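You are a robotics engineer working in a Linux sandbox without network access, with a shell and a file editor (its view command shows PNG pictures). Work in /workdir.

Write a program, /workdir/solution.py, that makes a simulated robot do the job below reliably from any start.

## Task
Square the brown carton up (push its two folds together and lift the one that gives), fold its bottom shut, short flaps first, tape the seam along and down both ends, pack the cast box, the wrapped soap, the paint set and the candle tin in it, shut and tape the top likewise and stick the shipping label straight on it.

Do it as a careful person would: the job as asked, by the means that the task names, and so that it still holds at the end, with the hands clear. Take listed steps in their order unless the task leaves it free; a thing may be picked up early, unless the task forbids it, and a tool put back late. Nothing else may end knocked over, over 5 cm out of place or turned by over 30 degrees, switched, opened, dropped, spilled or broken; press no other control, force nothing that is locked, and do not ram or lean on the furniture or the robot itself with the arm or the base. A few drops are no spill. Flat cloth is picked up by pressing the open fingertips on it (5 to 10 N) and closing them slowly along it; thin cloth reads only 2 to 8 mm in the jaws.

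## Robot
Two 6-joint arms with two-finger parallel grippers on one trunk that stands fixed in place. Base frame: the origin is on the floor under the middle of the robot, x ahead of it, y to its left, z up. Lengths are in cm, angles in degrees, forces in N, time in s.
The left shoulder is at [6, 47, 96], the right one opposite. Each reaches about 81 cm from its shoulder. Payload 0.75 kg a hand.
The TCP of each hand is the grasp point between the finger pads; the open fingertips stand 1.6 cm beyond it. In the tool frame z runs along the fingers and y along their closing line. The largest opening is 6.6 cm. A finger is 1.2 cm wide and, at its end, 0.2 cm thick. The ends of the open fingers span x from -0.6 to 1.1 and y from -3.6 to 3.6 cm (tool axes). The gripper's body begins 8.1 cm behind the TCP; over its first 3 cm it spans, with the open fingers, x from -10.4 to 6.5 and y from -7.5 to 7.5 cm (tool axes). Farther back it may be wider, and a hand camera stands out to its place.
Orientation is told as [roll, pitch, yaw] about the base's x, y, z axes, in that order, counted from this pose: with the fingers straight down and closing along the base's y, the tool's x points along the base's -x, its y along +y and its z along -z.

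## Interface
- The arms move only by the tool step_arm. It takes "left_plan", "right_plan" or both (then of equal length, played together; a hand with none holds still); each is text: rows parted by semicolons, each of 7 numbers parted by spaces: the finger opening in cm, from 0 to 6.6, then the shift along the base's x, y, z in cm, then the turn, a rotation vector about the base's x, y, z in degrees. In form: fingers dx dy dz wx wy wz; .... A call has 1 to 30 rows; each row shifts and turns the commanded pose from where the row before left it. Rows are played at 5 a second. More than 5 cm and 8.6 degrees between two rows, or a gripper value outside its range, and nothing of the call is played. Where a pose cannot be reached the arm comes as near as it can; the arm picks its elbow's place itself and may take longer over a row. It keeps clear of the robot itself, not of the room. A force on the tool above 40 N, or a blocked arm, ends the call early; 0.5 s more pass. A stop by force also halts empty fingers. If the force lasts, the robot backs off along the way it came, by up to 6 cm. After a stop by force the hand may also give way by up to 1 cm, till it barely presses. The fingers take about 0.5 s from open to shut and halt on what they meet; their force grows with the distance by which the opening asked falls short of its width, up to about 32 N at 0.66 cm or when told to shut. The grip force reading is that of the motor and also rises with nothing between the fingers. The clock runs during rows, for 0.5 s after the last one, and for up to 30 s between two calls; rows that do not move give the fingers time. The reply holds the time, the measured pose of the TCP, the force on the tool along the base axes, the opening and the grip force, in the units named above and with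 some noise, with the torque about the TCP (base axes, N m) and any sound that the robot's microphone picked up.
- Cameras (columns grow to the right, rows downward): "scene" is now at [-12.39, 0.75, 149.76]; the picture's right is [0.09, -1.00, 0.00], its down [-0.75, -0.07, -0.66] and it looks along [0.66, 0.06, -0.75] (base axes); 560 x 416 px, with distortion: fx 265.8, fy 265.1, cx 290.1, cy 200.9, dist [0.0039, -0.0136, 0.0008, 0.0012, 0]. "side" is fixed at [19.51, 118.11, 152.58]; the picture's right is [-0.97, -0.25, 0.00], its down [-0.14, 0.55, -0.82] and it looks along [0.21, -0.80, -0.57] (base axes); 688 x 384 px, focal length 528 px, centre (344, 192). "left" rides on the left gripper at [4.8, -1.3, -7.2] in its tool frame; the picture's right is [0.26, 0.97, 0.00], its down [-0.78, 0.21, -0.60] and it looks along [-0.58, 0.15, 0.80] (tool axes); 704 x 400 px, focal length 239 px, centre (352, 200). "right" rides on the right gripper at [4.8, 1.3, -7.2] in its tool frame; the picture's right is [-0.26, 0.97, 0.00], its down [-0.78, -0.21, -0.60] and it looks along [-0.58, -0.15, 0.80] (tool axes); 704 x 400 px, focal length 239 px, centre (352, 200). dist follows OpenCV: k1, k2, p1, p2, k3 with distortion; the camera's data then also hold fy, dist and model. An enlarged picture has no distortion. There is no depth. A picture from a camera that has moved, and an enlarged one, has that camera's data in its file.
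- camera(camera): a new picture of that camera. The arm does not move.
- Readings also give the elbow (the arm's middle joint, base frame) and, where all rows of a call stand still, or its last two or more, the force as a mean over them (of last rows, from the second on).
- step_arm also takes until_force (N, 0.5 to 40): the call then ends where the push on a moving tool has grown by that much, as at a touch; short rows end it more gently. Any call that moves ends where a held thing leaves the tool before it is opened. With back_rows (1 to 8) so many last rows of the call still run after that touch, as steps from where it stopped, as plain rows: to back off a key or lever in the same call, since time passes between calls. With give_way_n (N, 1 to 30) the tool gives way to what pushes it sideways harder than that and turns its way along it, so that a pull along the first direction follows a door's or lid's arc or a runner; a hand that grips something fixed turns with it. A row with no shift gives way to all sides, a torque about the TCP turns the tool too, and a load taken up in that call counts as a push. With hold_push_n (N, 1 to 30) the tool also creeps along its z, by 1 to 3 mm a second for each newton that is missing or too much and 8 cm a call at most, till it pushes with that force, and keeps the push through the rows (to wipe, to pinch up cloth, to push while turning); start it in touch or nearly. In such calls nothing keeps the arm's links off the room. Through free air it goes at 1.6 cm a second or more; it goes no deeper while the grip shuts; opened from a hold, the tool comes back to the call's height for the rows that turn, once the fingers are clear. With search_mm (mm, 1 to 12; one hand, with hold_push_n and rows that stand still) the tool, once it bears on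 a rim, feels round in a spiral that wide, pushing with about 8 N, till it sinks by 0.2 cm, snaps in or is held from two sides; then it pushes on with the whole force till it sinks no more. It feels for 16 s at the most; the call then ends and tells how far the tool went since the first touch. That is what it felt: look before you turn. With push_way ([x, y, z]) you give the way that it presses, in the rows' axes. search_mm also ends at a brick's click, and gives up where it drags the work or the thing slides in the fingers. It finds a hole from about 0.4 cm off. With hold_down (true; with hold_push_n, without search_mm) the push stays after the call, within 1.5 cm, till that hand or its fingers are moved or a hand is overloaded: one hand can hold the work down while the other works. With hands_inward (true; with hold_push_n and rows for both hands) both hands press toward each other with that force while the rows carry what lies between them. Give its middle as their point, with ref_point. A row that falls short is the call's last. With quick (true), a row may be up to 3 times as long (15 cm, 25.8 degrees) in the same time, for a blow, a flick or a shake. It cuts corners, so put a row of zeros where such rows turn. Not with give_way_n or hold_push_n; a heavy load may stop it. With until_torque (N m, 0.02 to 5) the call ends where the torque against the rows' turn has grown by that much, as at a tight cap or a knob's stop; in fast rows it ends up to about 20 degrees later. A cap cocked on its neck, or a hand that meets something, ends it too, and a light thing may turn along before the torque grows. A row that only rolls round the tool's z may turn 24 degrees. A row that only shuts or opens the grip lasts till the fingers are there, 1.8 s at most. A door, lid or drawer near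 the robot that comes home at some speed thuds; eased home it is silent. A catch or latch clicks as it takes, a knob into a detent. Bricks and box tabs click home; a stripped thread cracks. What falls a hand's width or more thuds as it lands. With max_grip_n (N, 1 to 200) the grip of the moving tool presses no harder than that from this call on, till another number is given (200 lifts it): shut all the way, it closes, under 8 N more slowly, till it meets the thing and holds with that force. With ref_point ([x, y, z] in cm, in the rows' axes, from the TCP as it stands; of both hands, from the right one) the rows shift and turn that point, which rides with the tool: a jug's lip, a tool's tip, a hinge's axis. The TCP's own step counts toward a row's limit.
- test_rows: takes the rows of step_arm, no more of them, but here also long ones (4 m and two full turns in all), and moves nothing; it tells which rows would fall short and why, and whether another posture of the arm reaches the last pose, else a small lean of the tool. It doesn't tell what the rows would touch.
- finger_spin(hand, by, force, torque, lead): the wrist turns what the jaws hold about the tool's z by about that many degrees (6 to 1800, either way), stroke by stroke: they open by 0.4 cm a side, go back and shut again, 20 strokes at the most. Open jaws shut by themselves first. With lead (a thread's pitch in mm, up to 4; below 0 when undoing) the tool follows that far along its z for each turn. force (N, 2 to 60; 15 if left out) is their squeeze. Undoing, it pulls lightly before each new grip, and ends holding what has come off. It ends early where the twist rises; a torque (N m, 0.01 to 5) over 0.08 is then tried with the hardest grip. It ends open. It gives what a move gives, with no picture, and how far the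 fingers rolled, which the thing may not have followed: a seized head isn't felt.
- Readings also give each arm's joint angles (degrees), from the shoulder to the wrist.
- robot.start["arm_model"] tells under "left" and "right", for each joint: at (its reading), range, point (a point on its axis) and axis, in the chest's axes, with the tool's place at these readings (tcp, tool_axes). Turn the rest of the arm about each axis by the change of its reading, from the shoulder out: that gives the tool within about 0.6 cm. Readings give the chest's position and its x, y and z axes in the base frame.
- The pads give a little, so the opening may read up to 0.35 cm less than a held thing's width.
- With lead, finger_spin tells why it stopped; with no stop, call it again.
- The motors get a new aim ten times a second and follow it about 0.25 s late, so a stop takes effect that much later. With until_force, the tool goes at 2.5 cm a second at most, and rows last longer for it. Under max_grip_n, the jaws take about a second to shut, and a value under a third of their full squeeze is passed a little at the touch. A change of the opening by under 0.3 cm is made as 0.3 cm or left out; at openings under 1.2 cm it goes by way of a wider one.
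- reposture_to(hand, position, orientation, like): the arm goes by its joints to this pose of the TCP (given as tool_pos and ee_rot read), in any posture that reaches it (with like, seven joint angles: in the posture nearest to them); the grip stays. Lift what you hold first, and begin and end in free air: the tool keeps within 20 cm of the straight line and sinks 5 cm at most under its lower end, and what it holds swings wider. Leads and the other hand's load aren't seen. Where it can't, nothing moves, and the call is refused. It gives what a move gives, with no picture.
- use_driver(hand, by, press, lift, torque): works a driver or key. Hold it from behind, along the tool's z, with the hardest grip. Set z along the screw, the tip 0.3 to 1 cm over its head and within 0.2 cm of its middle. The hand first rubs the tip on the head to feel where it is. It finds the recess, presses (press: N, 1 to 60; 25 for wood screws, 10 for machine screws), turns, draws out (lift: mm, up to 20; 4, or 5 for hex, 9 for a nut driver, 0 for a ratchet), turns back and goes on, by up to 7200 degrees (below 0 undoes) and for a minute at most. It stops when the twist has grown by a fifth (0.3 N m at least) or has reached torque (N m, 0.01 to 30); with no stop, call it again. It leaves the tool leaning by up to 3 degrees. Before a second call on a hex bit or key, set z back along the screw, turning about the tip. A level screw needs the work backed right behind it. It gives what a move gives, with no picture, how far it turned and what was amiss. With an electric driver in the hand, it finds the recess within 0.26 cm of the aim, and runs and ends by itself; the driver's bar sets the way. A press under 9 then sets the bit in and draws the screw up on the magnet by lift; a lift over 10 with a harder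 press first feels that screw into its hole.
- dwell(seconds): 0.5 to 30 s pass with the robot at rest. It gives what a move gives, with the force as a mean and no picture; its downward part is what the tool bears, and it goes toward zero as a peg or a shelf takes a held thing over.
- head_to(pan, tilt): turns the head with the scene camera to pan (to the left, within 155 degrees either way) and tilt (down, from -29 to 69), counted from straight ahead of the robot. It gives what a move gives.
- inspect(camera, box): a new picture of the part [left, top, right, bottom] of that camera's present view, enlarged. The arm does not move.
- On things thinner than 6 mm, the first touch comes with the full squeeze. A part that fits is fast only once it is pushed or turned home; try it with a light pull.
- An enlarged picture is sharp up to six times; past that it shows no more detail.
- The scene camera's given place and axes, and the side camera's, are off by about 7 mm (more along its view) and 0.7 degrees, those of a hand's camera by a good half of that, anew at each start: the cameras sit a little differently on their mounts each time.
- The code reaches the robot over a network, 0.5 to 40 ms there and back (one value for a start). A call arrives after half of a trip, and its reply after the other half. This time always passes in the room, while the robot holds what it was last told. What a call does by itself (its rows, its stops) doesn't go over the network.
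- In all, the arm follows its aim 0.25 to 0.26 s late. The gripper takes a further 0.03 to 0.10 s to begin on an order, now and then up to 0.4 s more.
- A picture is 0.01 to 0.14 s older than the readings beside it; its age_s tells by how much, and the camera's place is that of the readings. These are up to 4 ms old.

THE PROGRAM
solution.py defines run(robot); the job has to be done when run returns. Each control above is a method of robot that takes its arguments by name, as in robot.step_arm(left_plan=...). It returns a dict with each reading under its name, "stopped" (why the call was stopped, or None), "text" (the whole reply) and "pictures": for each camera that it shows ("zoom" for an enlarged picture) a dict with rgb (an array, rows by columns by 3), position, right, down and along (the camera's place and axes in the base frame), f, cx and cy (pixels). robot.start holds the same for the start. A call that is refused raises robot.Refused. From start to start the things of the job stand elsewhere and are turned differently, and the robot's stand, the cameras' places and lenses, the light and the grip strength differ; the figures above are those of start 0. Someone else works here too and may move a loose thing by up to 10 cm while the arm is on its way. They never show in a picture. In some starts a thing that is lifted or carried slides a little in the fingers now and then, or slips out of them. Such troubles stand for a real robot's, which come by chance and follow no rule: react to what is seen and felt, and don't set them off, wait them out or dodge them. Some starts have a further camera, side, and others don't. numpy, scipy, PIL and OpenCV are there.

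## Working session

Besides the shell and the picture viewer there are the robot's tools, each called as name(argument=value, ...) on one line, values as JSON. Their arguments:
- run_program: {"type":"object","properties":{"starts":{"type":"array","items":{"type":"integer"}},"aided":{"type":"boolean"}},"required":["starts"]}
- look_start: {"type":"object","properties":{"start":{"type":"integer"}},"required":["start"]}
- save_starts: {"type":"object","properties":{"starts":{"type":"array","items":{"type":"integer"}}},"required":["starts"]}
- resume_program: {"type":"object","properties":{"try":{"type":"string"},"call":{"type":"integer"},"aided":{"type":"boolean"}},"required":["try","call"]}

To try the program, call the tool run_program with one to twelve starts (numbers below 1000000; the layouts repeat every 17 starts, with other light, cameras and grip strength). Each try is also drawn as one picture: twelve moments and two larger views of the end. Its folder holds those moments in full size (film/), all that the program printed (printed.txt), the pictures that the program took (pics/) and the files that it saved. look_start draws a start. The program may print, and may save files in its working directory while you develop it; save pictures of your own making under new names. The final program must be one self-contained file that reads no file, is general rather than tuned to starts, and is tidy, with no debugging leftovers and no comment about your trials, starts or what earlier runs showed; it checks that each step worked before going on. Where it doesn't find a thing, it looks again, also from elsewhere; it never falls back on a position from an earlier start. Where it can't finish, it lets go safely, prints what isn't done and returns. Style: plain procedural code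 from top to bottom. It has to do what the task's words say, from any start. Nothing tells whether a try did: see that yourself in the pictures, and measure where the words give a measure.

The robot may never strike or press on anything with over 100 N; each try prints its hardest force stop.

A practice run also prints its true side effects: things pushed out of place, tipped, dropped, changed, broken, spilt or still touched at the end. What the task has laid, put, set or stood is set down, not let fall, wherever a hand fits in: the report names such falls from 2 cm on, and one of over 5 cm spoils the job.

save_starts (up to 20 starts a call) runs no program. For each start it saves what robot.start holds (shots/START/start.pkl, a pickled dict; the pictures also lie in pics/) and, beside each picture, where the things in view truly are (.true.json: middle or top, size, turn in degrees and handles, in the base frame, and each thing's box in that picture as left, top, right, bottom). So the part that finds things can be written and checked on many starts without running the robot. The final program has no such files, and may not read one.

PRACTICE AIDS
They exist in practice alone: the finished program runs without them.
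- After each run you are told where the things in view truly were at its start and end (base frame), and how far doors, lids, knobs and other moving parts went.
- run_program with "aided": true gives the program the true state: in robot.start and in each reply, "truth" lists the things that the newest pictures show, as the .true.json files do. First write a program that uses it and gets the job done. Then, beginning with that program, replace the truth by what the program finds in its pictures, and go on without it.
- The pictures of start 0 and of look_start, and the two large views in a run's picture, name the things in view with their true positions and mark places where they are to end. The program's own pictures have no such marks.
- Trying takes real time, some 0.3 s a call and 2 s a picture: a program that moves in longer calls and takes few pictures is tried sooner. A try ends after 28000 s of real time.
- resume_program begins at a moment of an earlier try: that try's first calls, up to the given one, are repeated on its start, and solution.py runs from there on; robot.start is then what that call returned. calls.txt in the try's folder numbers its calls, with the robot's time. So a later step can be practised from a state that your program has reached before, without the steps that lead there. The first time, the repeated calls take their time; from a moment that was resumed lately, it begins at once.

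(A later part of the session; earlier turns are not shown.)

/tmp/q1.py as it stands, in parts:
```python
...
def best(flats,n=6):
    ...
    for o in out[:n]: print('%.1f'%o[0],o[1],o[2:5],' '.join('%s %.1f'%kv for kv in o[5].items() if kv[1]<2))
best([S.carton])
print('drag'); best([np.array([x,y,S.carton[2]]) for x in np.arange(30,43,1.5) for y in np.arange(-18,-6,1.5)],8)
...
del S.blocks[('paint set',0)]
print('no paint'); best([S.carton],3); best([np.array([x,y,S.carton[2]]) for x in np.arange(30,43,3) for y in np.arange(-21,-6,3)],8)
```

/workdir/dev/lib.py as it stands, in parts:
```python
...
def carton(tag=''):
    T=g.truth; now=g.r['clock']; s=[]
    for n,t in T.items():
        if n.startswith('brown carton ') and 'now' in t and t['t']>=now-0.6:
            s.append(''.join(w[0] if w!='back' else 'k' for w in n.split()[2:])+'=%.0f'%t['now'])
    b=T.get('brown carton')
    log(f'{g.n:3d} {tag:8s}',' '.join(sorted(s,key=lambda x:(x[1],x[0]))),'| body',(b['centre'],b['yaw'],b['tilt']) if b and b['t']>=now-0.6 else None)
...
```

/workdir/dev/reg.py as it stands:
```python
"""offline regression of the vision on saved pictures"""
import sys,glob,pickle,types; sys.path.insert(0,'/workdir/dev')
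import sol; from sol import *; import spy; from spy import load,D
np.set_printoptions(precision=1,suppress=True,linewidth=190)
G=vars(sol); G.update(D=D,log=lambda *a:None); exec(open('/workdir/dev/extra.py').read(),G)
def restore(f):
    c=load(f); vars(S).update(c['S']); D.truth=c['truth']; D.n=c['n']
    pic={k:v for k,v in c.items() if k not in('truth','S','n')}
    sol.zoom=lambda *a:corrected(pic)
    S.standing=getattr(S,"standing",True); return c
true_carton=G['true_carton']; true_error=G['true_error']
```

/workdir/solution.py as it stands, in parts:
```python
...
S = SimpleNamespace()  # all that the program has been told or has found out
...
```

```bash
cd /workdir; cat dev/src/99.py; cat lgs
```

```text
# ---------------------------------------------------------------- the job
def look_around():
    del S.blocks["unknown"], S.blocks["behind"]
    look_over_table()
    for side in (1, -1):
        survey_again(side)
    for name in ("cast box", "wrapped soap", "candle tin") * 2:
        if S.places[name][1] < 9.5:
            set_aside(name)


def closing_room(place, least):
    return least_of(least, lambda: folding_room(place, least), lambda: taping_room(place, least))


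def finishing_room(place, least):
    return least_of(least, lambda: labelling_room(place, least), lambda: closing_room(place, least))


def let_go():
    """Set down what the hands hold and take them out of the way."""
    S.busy = set()
    for h in HANDS:
        try:
            if S.load[h]:
                put_back(h)
            jaws(**{h: OPEN})
            back_off({h: 5 * UP})
            park(h)
        except (Trouble, S.robot.Refused):
            print("The %s hand stays where it is." % h)


STEPS = [("matching arms and camera", calibrate), ("finding the things and making room", look_around), ("squaring the carton up", square_up),
         ("standing it on end", stand_on_end), ("shutting and taping the bottom", lambda: shut_and_tape(closing_room)),
         ("turning it over", turn_over), ("packing", pack), ("shutting and taping the top", lambda: shut_and_tape(finishing_room)),
         ("sticking the label on", stick_label)]


def run(robot):
    begin(robot)
    for i, (_, step) in enumerate(STEPS):
        try:
            step()
        except (Trouble, robot.Refused, ValueError, cv2.error) as trouble:
            print("Stopped: %s. Not done: %s." % (trouble, ", ".join(words for words, _ in STEPS[i:])))
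            let_go()
            return
    print("Finished" + "".join(", but " + doubt for doubt in S.doubts) + ".")
#!/bin/bash
# lgs RUN_start FROMSTEP [TOSTEP] [grep -v] [width]
sed 's/; the commanded pose.*//; s/[fklr]bf=\(9[0-9]\|10[0-9]\) //g; s/[lrk]w=\(8[89]\|9[012]\) //g; s/  */ /g' /workdir/runs/$1/log.txt | sed -n "/== $2/,/== $((${3:-20}+1))/p" | grep -v "${4:-zzzz}" | cut -c1-${5:-170}
```

```bash
cd /workdir; ls runs | tail -40; ./lgs 098_start360 2 2 | head -120
```

```text
095_start408
095_start409
095_start410
095_start412
095_start413
095_start415
095_start417
095_start419
095_start422
095_start424
096_start269
096_start273
096_start274
096_start275
096_start290
096_start343
096_start350
096_start409
096_start410
096_start413
096_start415
096_start419
097_start357
097_start358
097_start359
097_start360
097_start362
097_start364
097_start366
097_start367
097_start368
097_start369
097_start371
097_start372
098_start1003
098_start1006
098_start1020
098_start1023
098_start357
098_start360
 30 == 2 squaring the carton up t=36 wall=81
 31 tube 2 err [-0.42 -0.06 -0.13] 1.00 | (39.5,-15.3,74.2) -64 0
 31 chose (array([ 39.08, -15.36, 25.87]), array([ 43.01, -23.45, 4.87]), -2) room -0.5
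 34 down l(32.2,-5.3,74.7) e(0.3,-0.1,0.5) F(-2,2,3) w0.0 r(51.1,-39.6,75.0) e(0.1,0.3,0.7) F(-9,2,10) | (39.5,-15.3,74.2) -64 0
 36 in l(32.2,-5.2,74.7) e(0.3,0.0,0.1) F(4,-5,-3) w0.0 r(49.5,-38.0,75.3) e(-0.4,-0.2,-0.5) F(6,0,-4) | (39.1,-14.9,74.2) -64 0
 37 in l(32.2,-5.2,74.7) e(0.3,0.0,0.1) F(3,-4,-2) w0.0 r(49.3,-37.5,75.4) e(-0.3,-0.4,-0.4) F(9,-2,-3) | (38.9,-14.7,74.2) -63 0
 38 in l(32.2,-5.2,74.7) e(0.2,0.0,0.1) F(4,-4,-3) w0.0 r(48.9,-36.7,75.4) e(-0.4,-0.4,-0.4) F(7,-1,-3) | (38.9,-14.6,74.2) -63 0
 39 arc l e(0.2,0.0,0.2) F(2,-4,-2) w0.0 r e(0.2,-0.1,-0.5) F(0,-0,-3) | (38.9,-14.6,74.2) -63 0
 40 arc l e(0.2,0.0,-0.1) F(4,-6,-3) w0.0 r e(0.1,-0.3,-0.6) F(8,1,-3) | (38.9,-14.6,74.2) -63 0
 41 risen? 0.00 | (38.9,-14.6,74.2) -63 0
 42 risen l e(0.1,0.3,-0.7) F(4,-8,-4) w0.0 r e(0.1,-0.1,0.1) F(-7,1,2) | (38.9,-14.6,74.2) -63 0
 45 tube 2 err [-0.39 -0.01 -0.38] 1.00 | (38.9,-14.6,74.2) -63 0
 45 chose (array([ 38.51, -14.61, 26.62]), array([ 42.54, -22.66, 4.62]), 1) room -0.4
 50 down l(33.9,-3.5,74.3) e(-0.1,-0.2,0.3) F(-3,5,5) w0.0 r(50.8,-38.7,74.1) e(0.1,0.3,0.2) F(-9,-1,4) | (38.9,-14.6,74.2) -63 0
 52 in l(33.8,-3.5,74.3) e(-0.1,-0.2,0.2) F(-3,6,1) w0.0 r(49.6,-37.8,74.2) e(-0.0,-0.9,-0.3) F(10,-8,-4) | (38.7,-14.0,74.2) -65 0
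 53 arc l e(-0.1,-0.1,0.2) F(-4,8,2) w0.0 r e(0.5,-1.1,-0.0) F(8,-9,0) lw=38 | (38.6,-14.1,74.2) -66 0
 54 arc l e(-0.2,-0.1,-0.1) F(-1,2,-1) w0.0 r e(0.6,-0.8,0.5) F(8,-6,5) lw=56 | (38.6,-14.1,74.2) -66 0
 55 risen? 1.00 lw=56 | (38.6,-14.1,74.2) -66 0
 56 ! raise_walls<square_up ['left hand out of reach, approached as far as the arm can: row 11 (row 11: joint 2 at its end (1 is at the shoulder); short by 0.9 cm and 1.0
 56 risen l e(0.0,0.0,0.0) F(-16,24,3) w0.0 r e(0.0,0.0,0.0) F(6,-6,1) lw=57 | (42.6,-20.6,74.5) -84 2
 60 tube 22 err [-0.8 0.16 0.76] 0.97 | (42.3,-20.4,74.2) -87 0
 60 chose (array([ 41.5 , -20.24, 3.76]), array([ 41.7 , -23.23, 3.76]), 1) room -0.1
 63 down l(41.9,-8.2,74.6) e(0.2,-0.2,0.3) F(2,-3,2) w0.0 r(42.6,-44.2,80.3) e(-0.5,0.2,0.1) F(-0,2,8) lw=20 | (42.3,-20.4,74.2) -87 0
 65 in l(41.9,-8.0,74.3) e(0.2,0.0,-0.1) F(7,-9,2) w0.0 r(42.3,-41.0,79.8) e(-0.5,-0.0,-0.4) F(6,-2,-3) lw=21 | (42.3,-19.6,74.2) -87 0
 66 arc l e(0.3,0.1,0.1) F(8,-9,2) w0.0 r e(-0.2,-0.3,-0.4) F(0,-2,-3) lw=50 | (42.5,-19.3,74.6) -87 2
 67 ! raise_walls<square_up ['left hand out of reach, approached as far as the arm can: row 3 (row 3: joint 2 at its end (1 is at the shoulder); short by 1.0 cm and 1.0 d
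 67 risen l e(0.0,0.0,0.0) F(-13,16,2) w0.0 r e(0.0,0.0,0.0) F(6,-1,-3) lw=40 | (42.6,-18.7,75.0) -87 4
 71 tube 22 err [-0.84 0.17 0.3 ] 0.98 | (42.7,-18.2,74.2) -88 0
 71 chose (array([ 41.86, -18.03, 2.3 ]), array([ 42.1 , -24.03, 5.3 ]), 1) room -0.7
 74 down l(42.6,-5.8,75.6) e(0.2,-0.0,1.4) F(-12,14,15) w0.0 r(42.5,-42.3,80.2) e(-0.4,-0.1,-0.0) F(1,-1,3) lw=19 | (42.7,-18.2,74.2) -88 0
 76 in l(42.4,-5.7,75.6) e(0.1,0.1,0.1) F(2,-4,-2) w0.0 r(42.3,-38.9,79.9) e(-0.4,-0.1,-0.3) F(6,-1,-4) lw=20 | (42.8,-16.9,74.2) -88 0
 77 arc l e(0.2,0.3,0.1) F(-1,4,5) w0.0 r e(0.1,-0.4,-0.2) F(1,-2,-3) lw=39 | (43.0,-15.7,75.3) -88 6
 78 ! raise_walls<square_up ['left hand out of reach, approached as far as the arm can: row 6 (row 6: joint 2 at its end (1 is at the shoulder); short by 0.7 cm and 1.0 d
 78 risen l e(0.0,0.0,0.0) F(-13,16,3) w0.0 r e(0.0,0.0,0.0) F(-6,-0,-0) lw=31 | (43.2,-18.0,75.7) -87 8
 82 tube 18 err [-0.8 0.13 0.17] 0.99 | (43.2,-17.6,74.2) -86 0
 82 chose (array([ 42.4 , -17.47, 4.17]), array([ 42.84, -23.45, 5.17]), 1) room -0.7
 85 down l(42.6,-5.3,75.5) e(0.1,-0.1,1.3) F(-16,18,16) w0.0 r(43.7,-41.9,79.5) e(-0.5,0.1,0.3) F(-1,2,8) lw=15 | (43.2,-17.6,74.2) -86 0
 87 in l(42.6,-5.3,75.5) e(0.0,-0.1,0.2) F(3,-6,1) w0.0 r(43.5,-38.7,79.0) e(-0.5,-0.1,-0.2) F(5,-1,-3) lw=17 | (43.2,-16.8,74.2) -87 0
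 88 arc l e(0.1,0.1,0.1) F(-5,6,7) w0.0 r e(-0.2,-0.6,-0.5) F(0,-4,-3) lw=39 | (43.4,-15.3,75.2) -87 5
 89 ! raise_walls<square_up ['left hand out of reach, approached as far as the arm can: row 6 (row 6: joint 2 at its end (1 is at the shoulder); short by 0.7 cm and 1.0 d
 89 risen l e(0.0,0.0,0.0) F(-8,13,5) w0.0 r e(0.0,0.0,0.0) F(-3,-1,-3) lw=31 | (43.8,-17.8,75.7) -87 8
 93 tube 22 err [-0.82 0.19 0.81] 0.99 | (43.9,-18.0,74.2) -86 0
 93 chose (array([ 43.08, -17.81, 4.81]), array([ 43.58, -23.79, 4.81]), -2) room -0.7
 96 down l(40.4,-6.1,74.7) e(0.3,-0.3,0.5) F(-2,1,3) w0.0 r(44.8,-41.9,80.3) e(-0.3,-0.0,0.1) F(1,-0,2) lw=20 | (43.9,-18.0,74.2) -86 0
 98 in l(40.3,-5.9,74.5) e(0.2,-0.1,-0.1) F(4,-4,-0) w0.0 r(44.4,-38.6,80.0) e(-0.5,-0.1,-0.2) F(6,-3,-2) lw=21 | (43.9,-17.2,74.2) -86 0
 99 arc l e(0.2,0.1,-0.4) F(5,-5,-2) w0.0 r e(0.0,-0.2,-0.2) F(1,-2,-2) lw=52 | (44.0,-17.2,74.6) -85 2
100 ! raise_walls<square_up ['left hand out of reach, approached as far as the arm can: row 7 (row 7: joint 2 at its end (1 is at the shoulder); short by 0.9 cm and 1.0 d
100 risen l e(0.0,0.0,0.0) F(-11,17,4) w0.0 r e(0.0,0.0,0.0) F(7,0,-2) lw=44 | (44.2,-20.3,75.0) -85 4
104 tube 22 err [-0.78 0.17 0.31] 0.98 | (44.1,-19.7,74.2) -85 0
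104 chose (array([ 43.32, -19.53, 5.31]), array([ 43.6 , -22.52, 5.31]), 1) room -0.5
107 down l(43.5,-7.4,75.0) e(0.3,-0.1,0.8) F(7,-8,12) w0.0 r(45.0,-43.4,80.3) e(-0.5,0.2,0.1) F(-1,2,7) lw=20 | (44.1,-19.7,74.2) -85 0
109 in l(43.2,-7.3,75.0) e(0.1,0.0,0.1) F(10,-13,0) w0.0 r(44.4,-40.3,79.5) e(-0.8,-0.1,-0.7) F(6,-2,-3) lw=20 | (44.1,-19.1,74.2) -85 0
110 arc l e(0.0,0.3,-0.0) F(10,-10,2) w0.0 r e(-0.3,-0.3,-0.6) F(0,-2,-4) lw=48 | (44.3,-18.1,74.6) -85 2
111 ! raise_walls<square_up ['left hand out of reach, approached as far as the arm can: row 3 (row 3: joint 2 at its end (1 is at the shoulder); short by 0.8 cm and 1.0 d
111 risen l e(0.0,0.0,0.0) F(-14,14,3) w0.0 r e(0.0,0.0,0.0) F(7,1,-3) lw=38 | (44.3,-17.5,75.0) -85 4
115 tube 18 err [-0.32 0.14 -0.34] 1.00 | (44.2,-16.4,74.2) -85 0
115 chose (array([ 43.88, -16.26, 4.66]), array([ 44.36, -22.24, 4.66]), -2) room -0.7
118 down l(41.1,-4.1,75.5) e(0.2,0.1,1.3) F(-10,14,20) w0.0 r(45.5,-40.5,79.0) e(-0.3,0.2,-0.2) F(0,-1,4) lw=18 | (44.2,-16.4,74.2) -85 0
120 in l(41.0,-4.1,75.6) e(0.1,0.2,0.2) F(7,-8,2) w0.0 r(45.2,-37.3,78.6) e(-0.4,0.1,-0.6) F(7,-2,-3) lw=18 | (44.2,-16.3,74.2) -85 0
121 arc l e(0.1,0.4,0.1) F(2,1,5) w0.0 r e(0.2,-0.4,-0.6) F(1,-3,-3) lw=39 | (44.3,-13.9,75.1) -85 5
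122 ! raise_walls<square_up ['left hand out of reach, approached as far as the arm can: row 9 (row 9: joint 2 at its end (1 is at the shoulder); short by 0.6 cm and 1.0 d
122 risen l e(0.0,0.0,0.0) F(-6,10,2) w0.0 r e(0.0,0.0,0.0) F(5,0,-2) lw=36 | (44.6,-19.0,75.3) -86 6
126 tube 22 err [-0.8 0.18 0.43] 0.97 | (44.7,-19.0,74.2) -85 0
126 chose (array([ 43.9 , -18.82, 5.43]), array([ 44.19, -21.81, 5.43]), -2) room -1.2
131 down l(41.2,-7.0,74.3) e(0.5,-0.1,0.5) F(-2,4,7) w0.0 r(45.6,-42.6,80.1) e(-0.6,0.3,-0.2) F(-3,-0,3) lw=20 | (44.7,-19.0,74.2) -85 0
133 in l(41.2,-7.0,74.3) e(0.5,-0.1,0.2) F(5,-5,4) w0.0 r(45.5,-39.5,79.8) e(-0.4,0.0,-0.4) F(7,-3,-4) lw=21 | (44.7,-18.2,74.2) -85 0
134 arc l e(0.4,-0.0,-0.1) F(8,-8,1) w0.0 r e(0.2,-0.2,-0.2) F(1,-1,-4) lw=52 | (44.8,-18.2,74.6) -85 2
135 ! raise_walls<square_up ['left hand out of reach, approached as far as the arm can: row 5 (row 5: joint 2 at its end (1 is at the shoulder); short by 0.3 cm and 0.0 d
135 risen l e(0.0,0.0,0.0) F(-10,15,6) w0.0 r e(0.0,0.0,0.0) F(5,-1,-2) lw=48 | (44.8,-20.2,74.8) -85 3
139 tube 22 err [-0.81 0.13 0.82] 0.98 | (44.8,-20.1,74.2) -85 0
139 chose (array([ 43.99, -19.97, 5.82]), array([ 44.29, -22.95, 5.82]), 1) room -1.5
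141 ! raise_walls<square_up ['left hand out of reach, approached as far as the arm can: row 2 (row 2: joint 2 at its end (1 is at the shoulder); short by 2.4 cm and 0.0 d
141 risen l e(0.0,0.0,0.0) F(-4,5,5) w0.0 r e(0.0,0.0,0.0) F(1,-1,2) lw=20 | (44.8,-20.1,74.2) -85 0
144 tube 22 err [-0.85 0.15 0.82] 0.97 | (44.8,-20.1,74.2) -85 0
144 chose (array([ 43.95, -19.95, 5.82]), array([ 44.26, -22.94, 5.82]), 1) room -1.4
147 ! touch_table<raise_walls ['left hand out of reach, approached as far as the arm can: row 1 (row 1: joint 2 at its end (1 is at the shoulder); short by 0.4 cm and 0.0
147 risen l e(0.0,0.0,0.0) F(-12,13,4) w0.0 r e(0.0,0.0,0.0) F(1,-1,2) lw=20 | (44.8,-20.1,74.2) -85 0
150 tube 22 err [-0.86 0.12 0.94] 0.97 | (44.8,-20.1,74.2) -85 0
150 chose (array([ 43.94, -19.98, 5.94]), array([ 44.25, -22.96, 5.94]), 1) room -1.4
152 ! raise_walls<square_up ['left hand out of reach, approached as far as the arm can: row 2 (row 2: joint 2 at its end (1 is at the shoulder); short by 0.9 cm and 0.0 d
152 risen l e(0.0,0.0,0.0) F(-6,6,4) w0.0 r e(0.0,0.0,0.0) F(1,-1,2) lw=20 | (44.8,-20.1,74.2) -85 0
156 tube 22 err [-0.81 0.14 0.96] 0.97 | (44.8,-20.1,74.2) -85 0
156 chose (array([ 43.99, -19.96, 5.96]), array([ 44.3 , -22.94, 5.96]), 1) room -1.4
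158 ! raise_walls<square_up ['left hand out of reach, approached as far as the arm can: row 2 (row 2: joint 2 at its end (1 is at the shoulder); short by 0.9 cm and 0.0 d
158 risen l e(0.0,0.0,0.0) F(1,-0,3) w0.0 r e(0.0,0.0,0.0) F(1,-0,2) lw=20 | (44.8,-20.1,74.2) -85 0
161 tube 22 err [-0.84 0.16 1.03] 0.97 | (44.8,-20.1,74.2) -85 0
161 chose (array([ 43.96, -19.94, 6.03]), array([ 44.27, -22.93, 6.03]), 1) room -1.4
163 ! raise_walls<square_up ['left hand out of reach, approached as far as the arm can: row 3 (row 3: joint 2 at its end (1 is at the shoulder); short by 0.9 cm and 0.0 d
163 risen l e(0.0,0.0,0.0) F(2,-2,2) w0.0 r e(0.0,0.0,0.0) F(1,-0,3) lw=20 | (44.8,-20.1,74.2) -85 0
165 FAILED Trouble('the carton does not square up') | (44.8,-20.1,74.2) -85 0 
```

View /workdir/runs/097_start360/film.png

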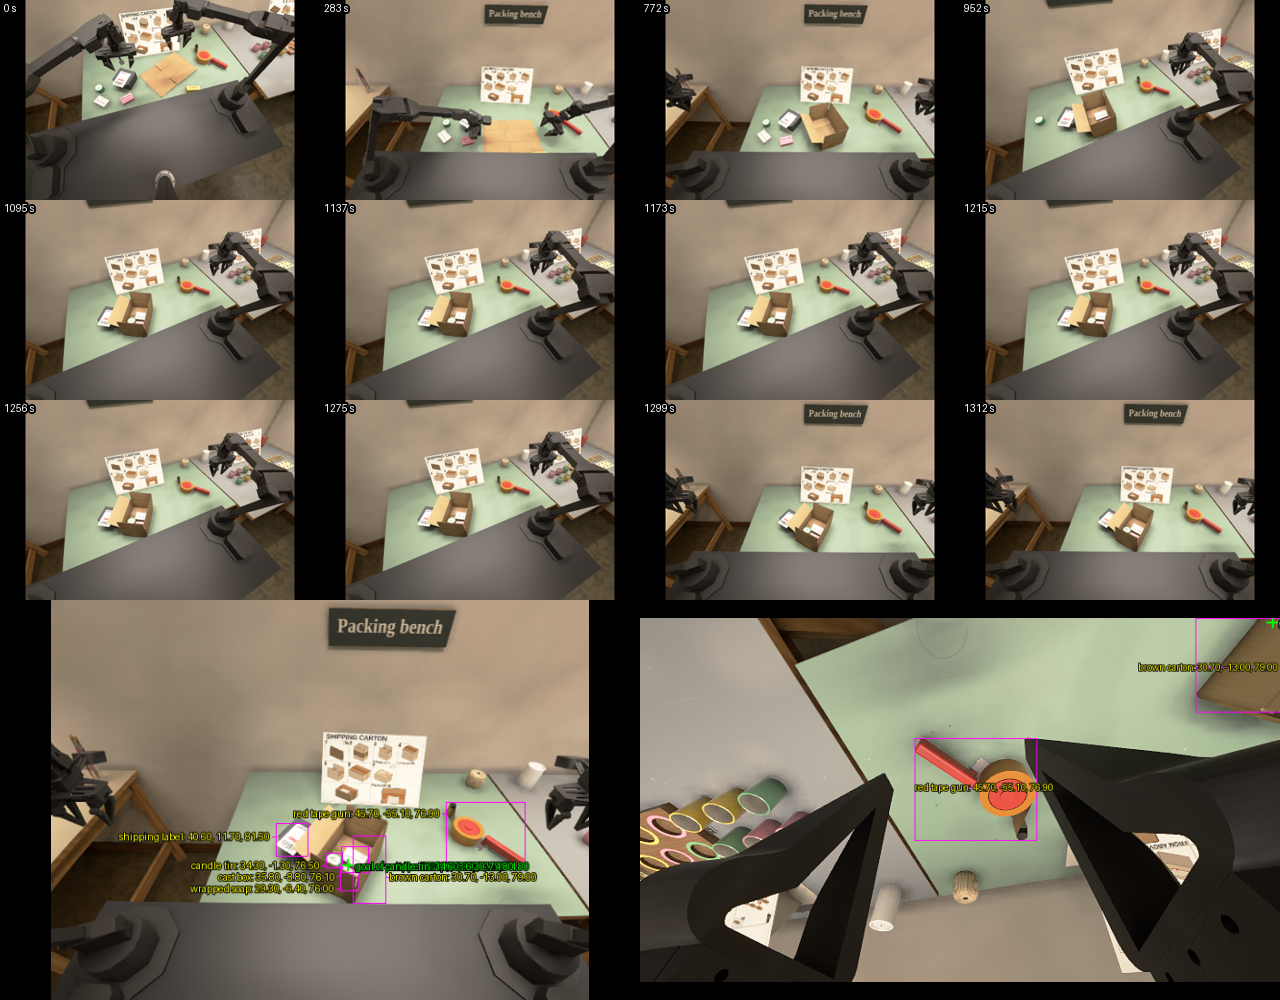

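```bash
cd /workdir; ./build >/dev/null; cat >> /tmp/q1.py <<'E'
E
python3 - <<'E' > /tmp/q2.py
s=open('/tmp/q1.py').read()
s=s[:s.index('best([S.carton])')]
print(s)
print("""
best([S.carton],3)
print('drag'); best([np.array([x,y,S.carton[2]]) for x in np.arange(30,43,1.5) for y in np.arange(-18,-6,1.5)],8)
print('short'); best([np.array([x,y,S.carton[2]]) for x in np.arange(35,41,1) for y in np.arange(-16,-11,1)],8)
del S.blocks[('wrapped soap',0)]
print('no soap'); best([np.array([x,y,S.carton[2]]) for x in np.arange(30,43,1.5) for y in np.arange(-18,-4,1.5)],8)
""")
E
time python3 /tmp/q2.py; cp dev/final_097.py solution.py
```

```text
(18, np.float64(62.5)) {'table': (array([40,  0,  0]), array([200., 200.,  74.])), 'deck': (array([-12.5,   0. ,   0. ]), array([30., 62., 83.])), 'mast': (array([-22,   0,   0]), array([  5.,   5., 150.])), ('leaflet', 0): (array([ 82.5, -17.8,   0. ]), array([20, 25, 80])), ('leaflet', 1): (array([ 86.3, -17.8,   0. ]), array([20, 25, 86])), ('leaflet', 2): (array([ 90.1, -17.8,   0. ]), array([20, 25, 92])), ('leaflet', 3): (array([ 93.9, -17.8,   0. ]), array([ 20,  25, 101])), ('feeder', 0): (array([ 42.3,   9.6, -36. ]), array([ 6. ,  5.9, 81.5])), ('feeder', 1): (array([ 37.4,  13.1, -36. ]), array([ 2.3,  3.8, 81.5])), ('candle tin', 0): (array([40.7, 27.6,  0. ]), array([ 2.7,  2.7, 77.7])), ('wrapped soap', 0): (array([ 28. ,  11. , -73.7]), array([ 3.9,  2.6, 76.6])), ('cast box', 0): (array([30.2, 26.6, 45. ]), array([ 4.2,  2.7, 77. ])), ('tape gun', 0): (array([ 46.8, -51.8,  35.8]), array([ 5.2,  5.2, 79.8])), ('tape gun', 1): (array([ 38. , -61.1,  35.8]), array([ 6.5,  1.2, 78.6])), ('tape gun', 2): (array([ 55.5, -50.7,  35.8]), array([ 3.8,  2.8, 79.6])), ('paint set', 0): (array([ 22.8, -33.3,  77. ]), array([ 4.6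,  1.7, 77.2]))}
-0.5 [ 39.1 -15.4  25.9] (9, -21, -2) r0 -0.5 l41 0.3 l54 0.8 r28 -0.1 side 1.9
-0.9 [ 39.1 -15.4  25.9] (9, -21, 1) l0 0.3 r0 -0.5 l41 0.6 l54 -0.9 r28 -0.1 side 1.9
-1.1 [ 39.1 -15.4  25.9] (6, -21, -2) r0 -0.5 l41 -1.1 l54 -0.1 r28 0.1 side 1.9
drag
0.3 [ 31.5 -10.5  25.9] (12, -21, 1) tube 0.8 flat 1.9 l0 1.6 r0 0.3 l41 0.3 l54 1.3 r28 1.5 side 1.9
-0.1 [ 36.  -13.5  25.9] (9, -21, -2) flat 1.6 r0 -0.1 l41 0.6 l54 1.6 r28 0.5 side 1.9
-0.1 [ 36.  -13.5  25.9] (12, -21, -2) flat 1.6 r0 -0.1 l41 1.5 l54 1.1 r28 -0.1 side 1.4
-0.2 [30.  -9.  25.9] (12, -21, 1) tube -0.2 flat 1.5 over 1.1 l0 0.5 r0 1.7 l41 -0.1 l54 0.9 side 1.9
-0.3 [ 40.5 -15.   25.9] (9, -21, -2) flat 0.3 l0 1.8 r0 -0.3 l41 -0.2 l54 0.3 r28 -0.1
-0.3 [ 30.  -13.5  25.9] (3, -21, 1) tube 0.2 flat 0.9 over 0.2 l0 0.5 r0 -0.3 l41 -0.0 l54 0.3 side 1.9
-0.3 [ 30.  -13.5  25.9] (6, -21, 1) tube -0.1 flat 0.9 over 0.3 l0 0.5 r0 -0.3 l41 0.8 l54 1.7 side 1.9
-0.3 [ 31.5 -15.   25.9] (3, -21, 1) tube -0.2 flat 1.5 over 0.4 r0 -0.3 l41 -0.3 l54 0.7 side 1.9
short
0.2 [ 36.  -13.   25.9] (9, -21, -2) flat 1.1 r0 0.2 l41 0.2 l54 1.2 r28 0.9 side 1.9
-0.0 [ 35.  -12.   25.9] (9, -21, -2) flat 0.7 r0 0.0 l41 -0.0 l54 1.0 r28 1.5 side 1.9
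-0.1 [ 35.  -12.   25.9] (12, -21, -2) flat 0.7 r0 0.0 l41 1.2 r28 -0.1 side 1.9
-0.1 [ 35.  -12.   25.9] (12, -21, 3) flat 0.7 l0 -0.1 r0 0.0 l41 0.0 l54 0.4 r28 -0.1 side 1.9
-0.1 [ 36.  -13.   25.9] (12, -21, 1) flat 1.1 l0 0.2 r0 0.2 l41 -0.1 l54 0.1 r28 -0.1 side 1.7
-0.1 [ 36.  -13.   25.9] (12, -21, -2) flat 1.1 r0 0.2 l41 1.2 l54 1.4 r28 -0.1 side 1.7
-0.1 [ 37.  -13.   25.9] (12, -21, -2) flat -0.0 r0 -0.1 l41 1.0 l54 1.0 r28 -0.1 side 1.8
-0.3 [ 39.  -13.   25.9] (12, -21, -2) l0 1.1 r0 -0.3 l41 0.1 l54 -0.1 r28 -0.1
no soap
0.3 [ 31.5 -10.5  25.9] (12, -21, 1) tube 0.8 flat 1.9 l0 1.6 r0 0.3 l41 0.3 l54 1.3 r28 1.5 side 1.9
-0.1 [ 36.  -13.5  25.9] (9, -21, -2) flat 1.6 r0 -0.1 l41 0.6 l54 1.6 r28 0.5 side 1.9
-0.1 [ 36.  -13.5  25.9] (12, -21, -2) flat 1.6 r0 -0.1 l41 1.5 l54 1.1 r28 -0.1 side 1.4
-0.2 [30.  -9.  25.9] (12, -21, 1) tube -0.2 flat 1.5 over 1.1 l0 0.5 r0 1.7 l41 -0.1 l54 0.9 side 1.9
-0.3 [ 40.5 -15.   25.9] (9, -21, -2) flat 0.3 l0 1.8 r0 -0.3 l41 -0.2 l54 0.3 r28 -0.1
-0.3 [ 36.  -13.5  25.9] (0, 0, -2) tube 0.9 flat 1.6 over -0.3 r0 -0.1 l41 0.7 l54 2.0 side 0.2
-0.3 [ 30.  -13.5  25.9] (3, -21, 1) tube 0.2 flat 0.9 over 0.2 l0 0.5 r0 -0.3 l41 -0.0 l54 0.3 side 1.9
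-0.3 [ 30.  -13.5  25.9] (6, -21, 1) tube -0.1 flat 0.9 over 0.3 l0 0.5 r0 -0.3 l41 0.8 l54 1.7 side 1.9
real	1m21.126s
user	1m15.726s
sys	0m0.147s
```

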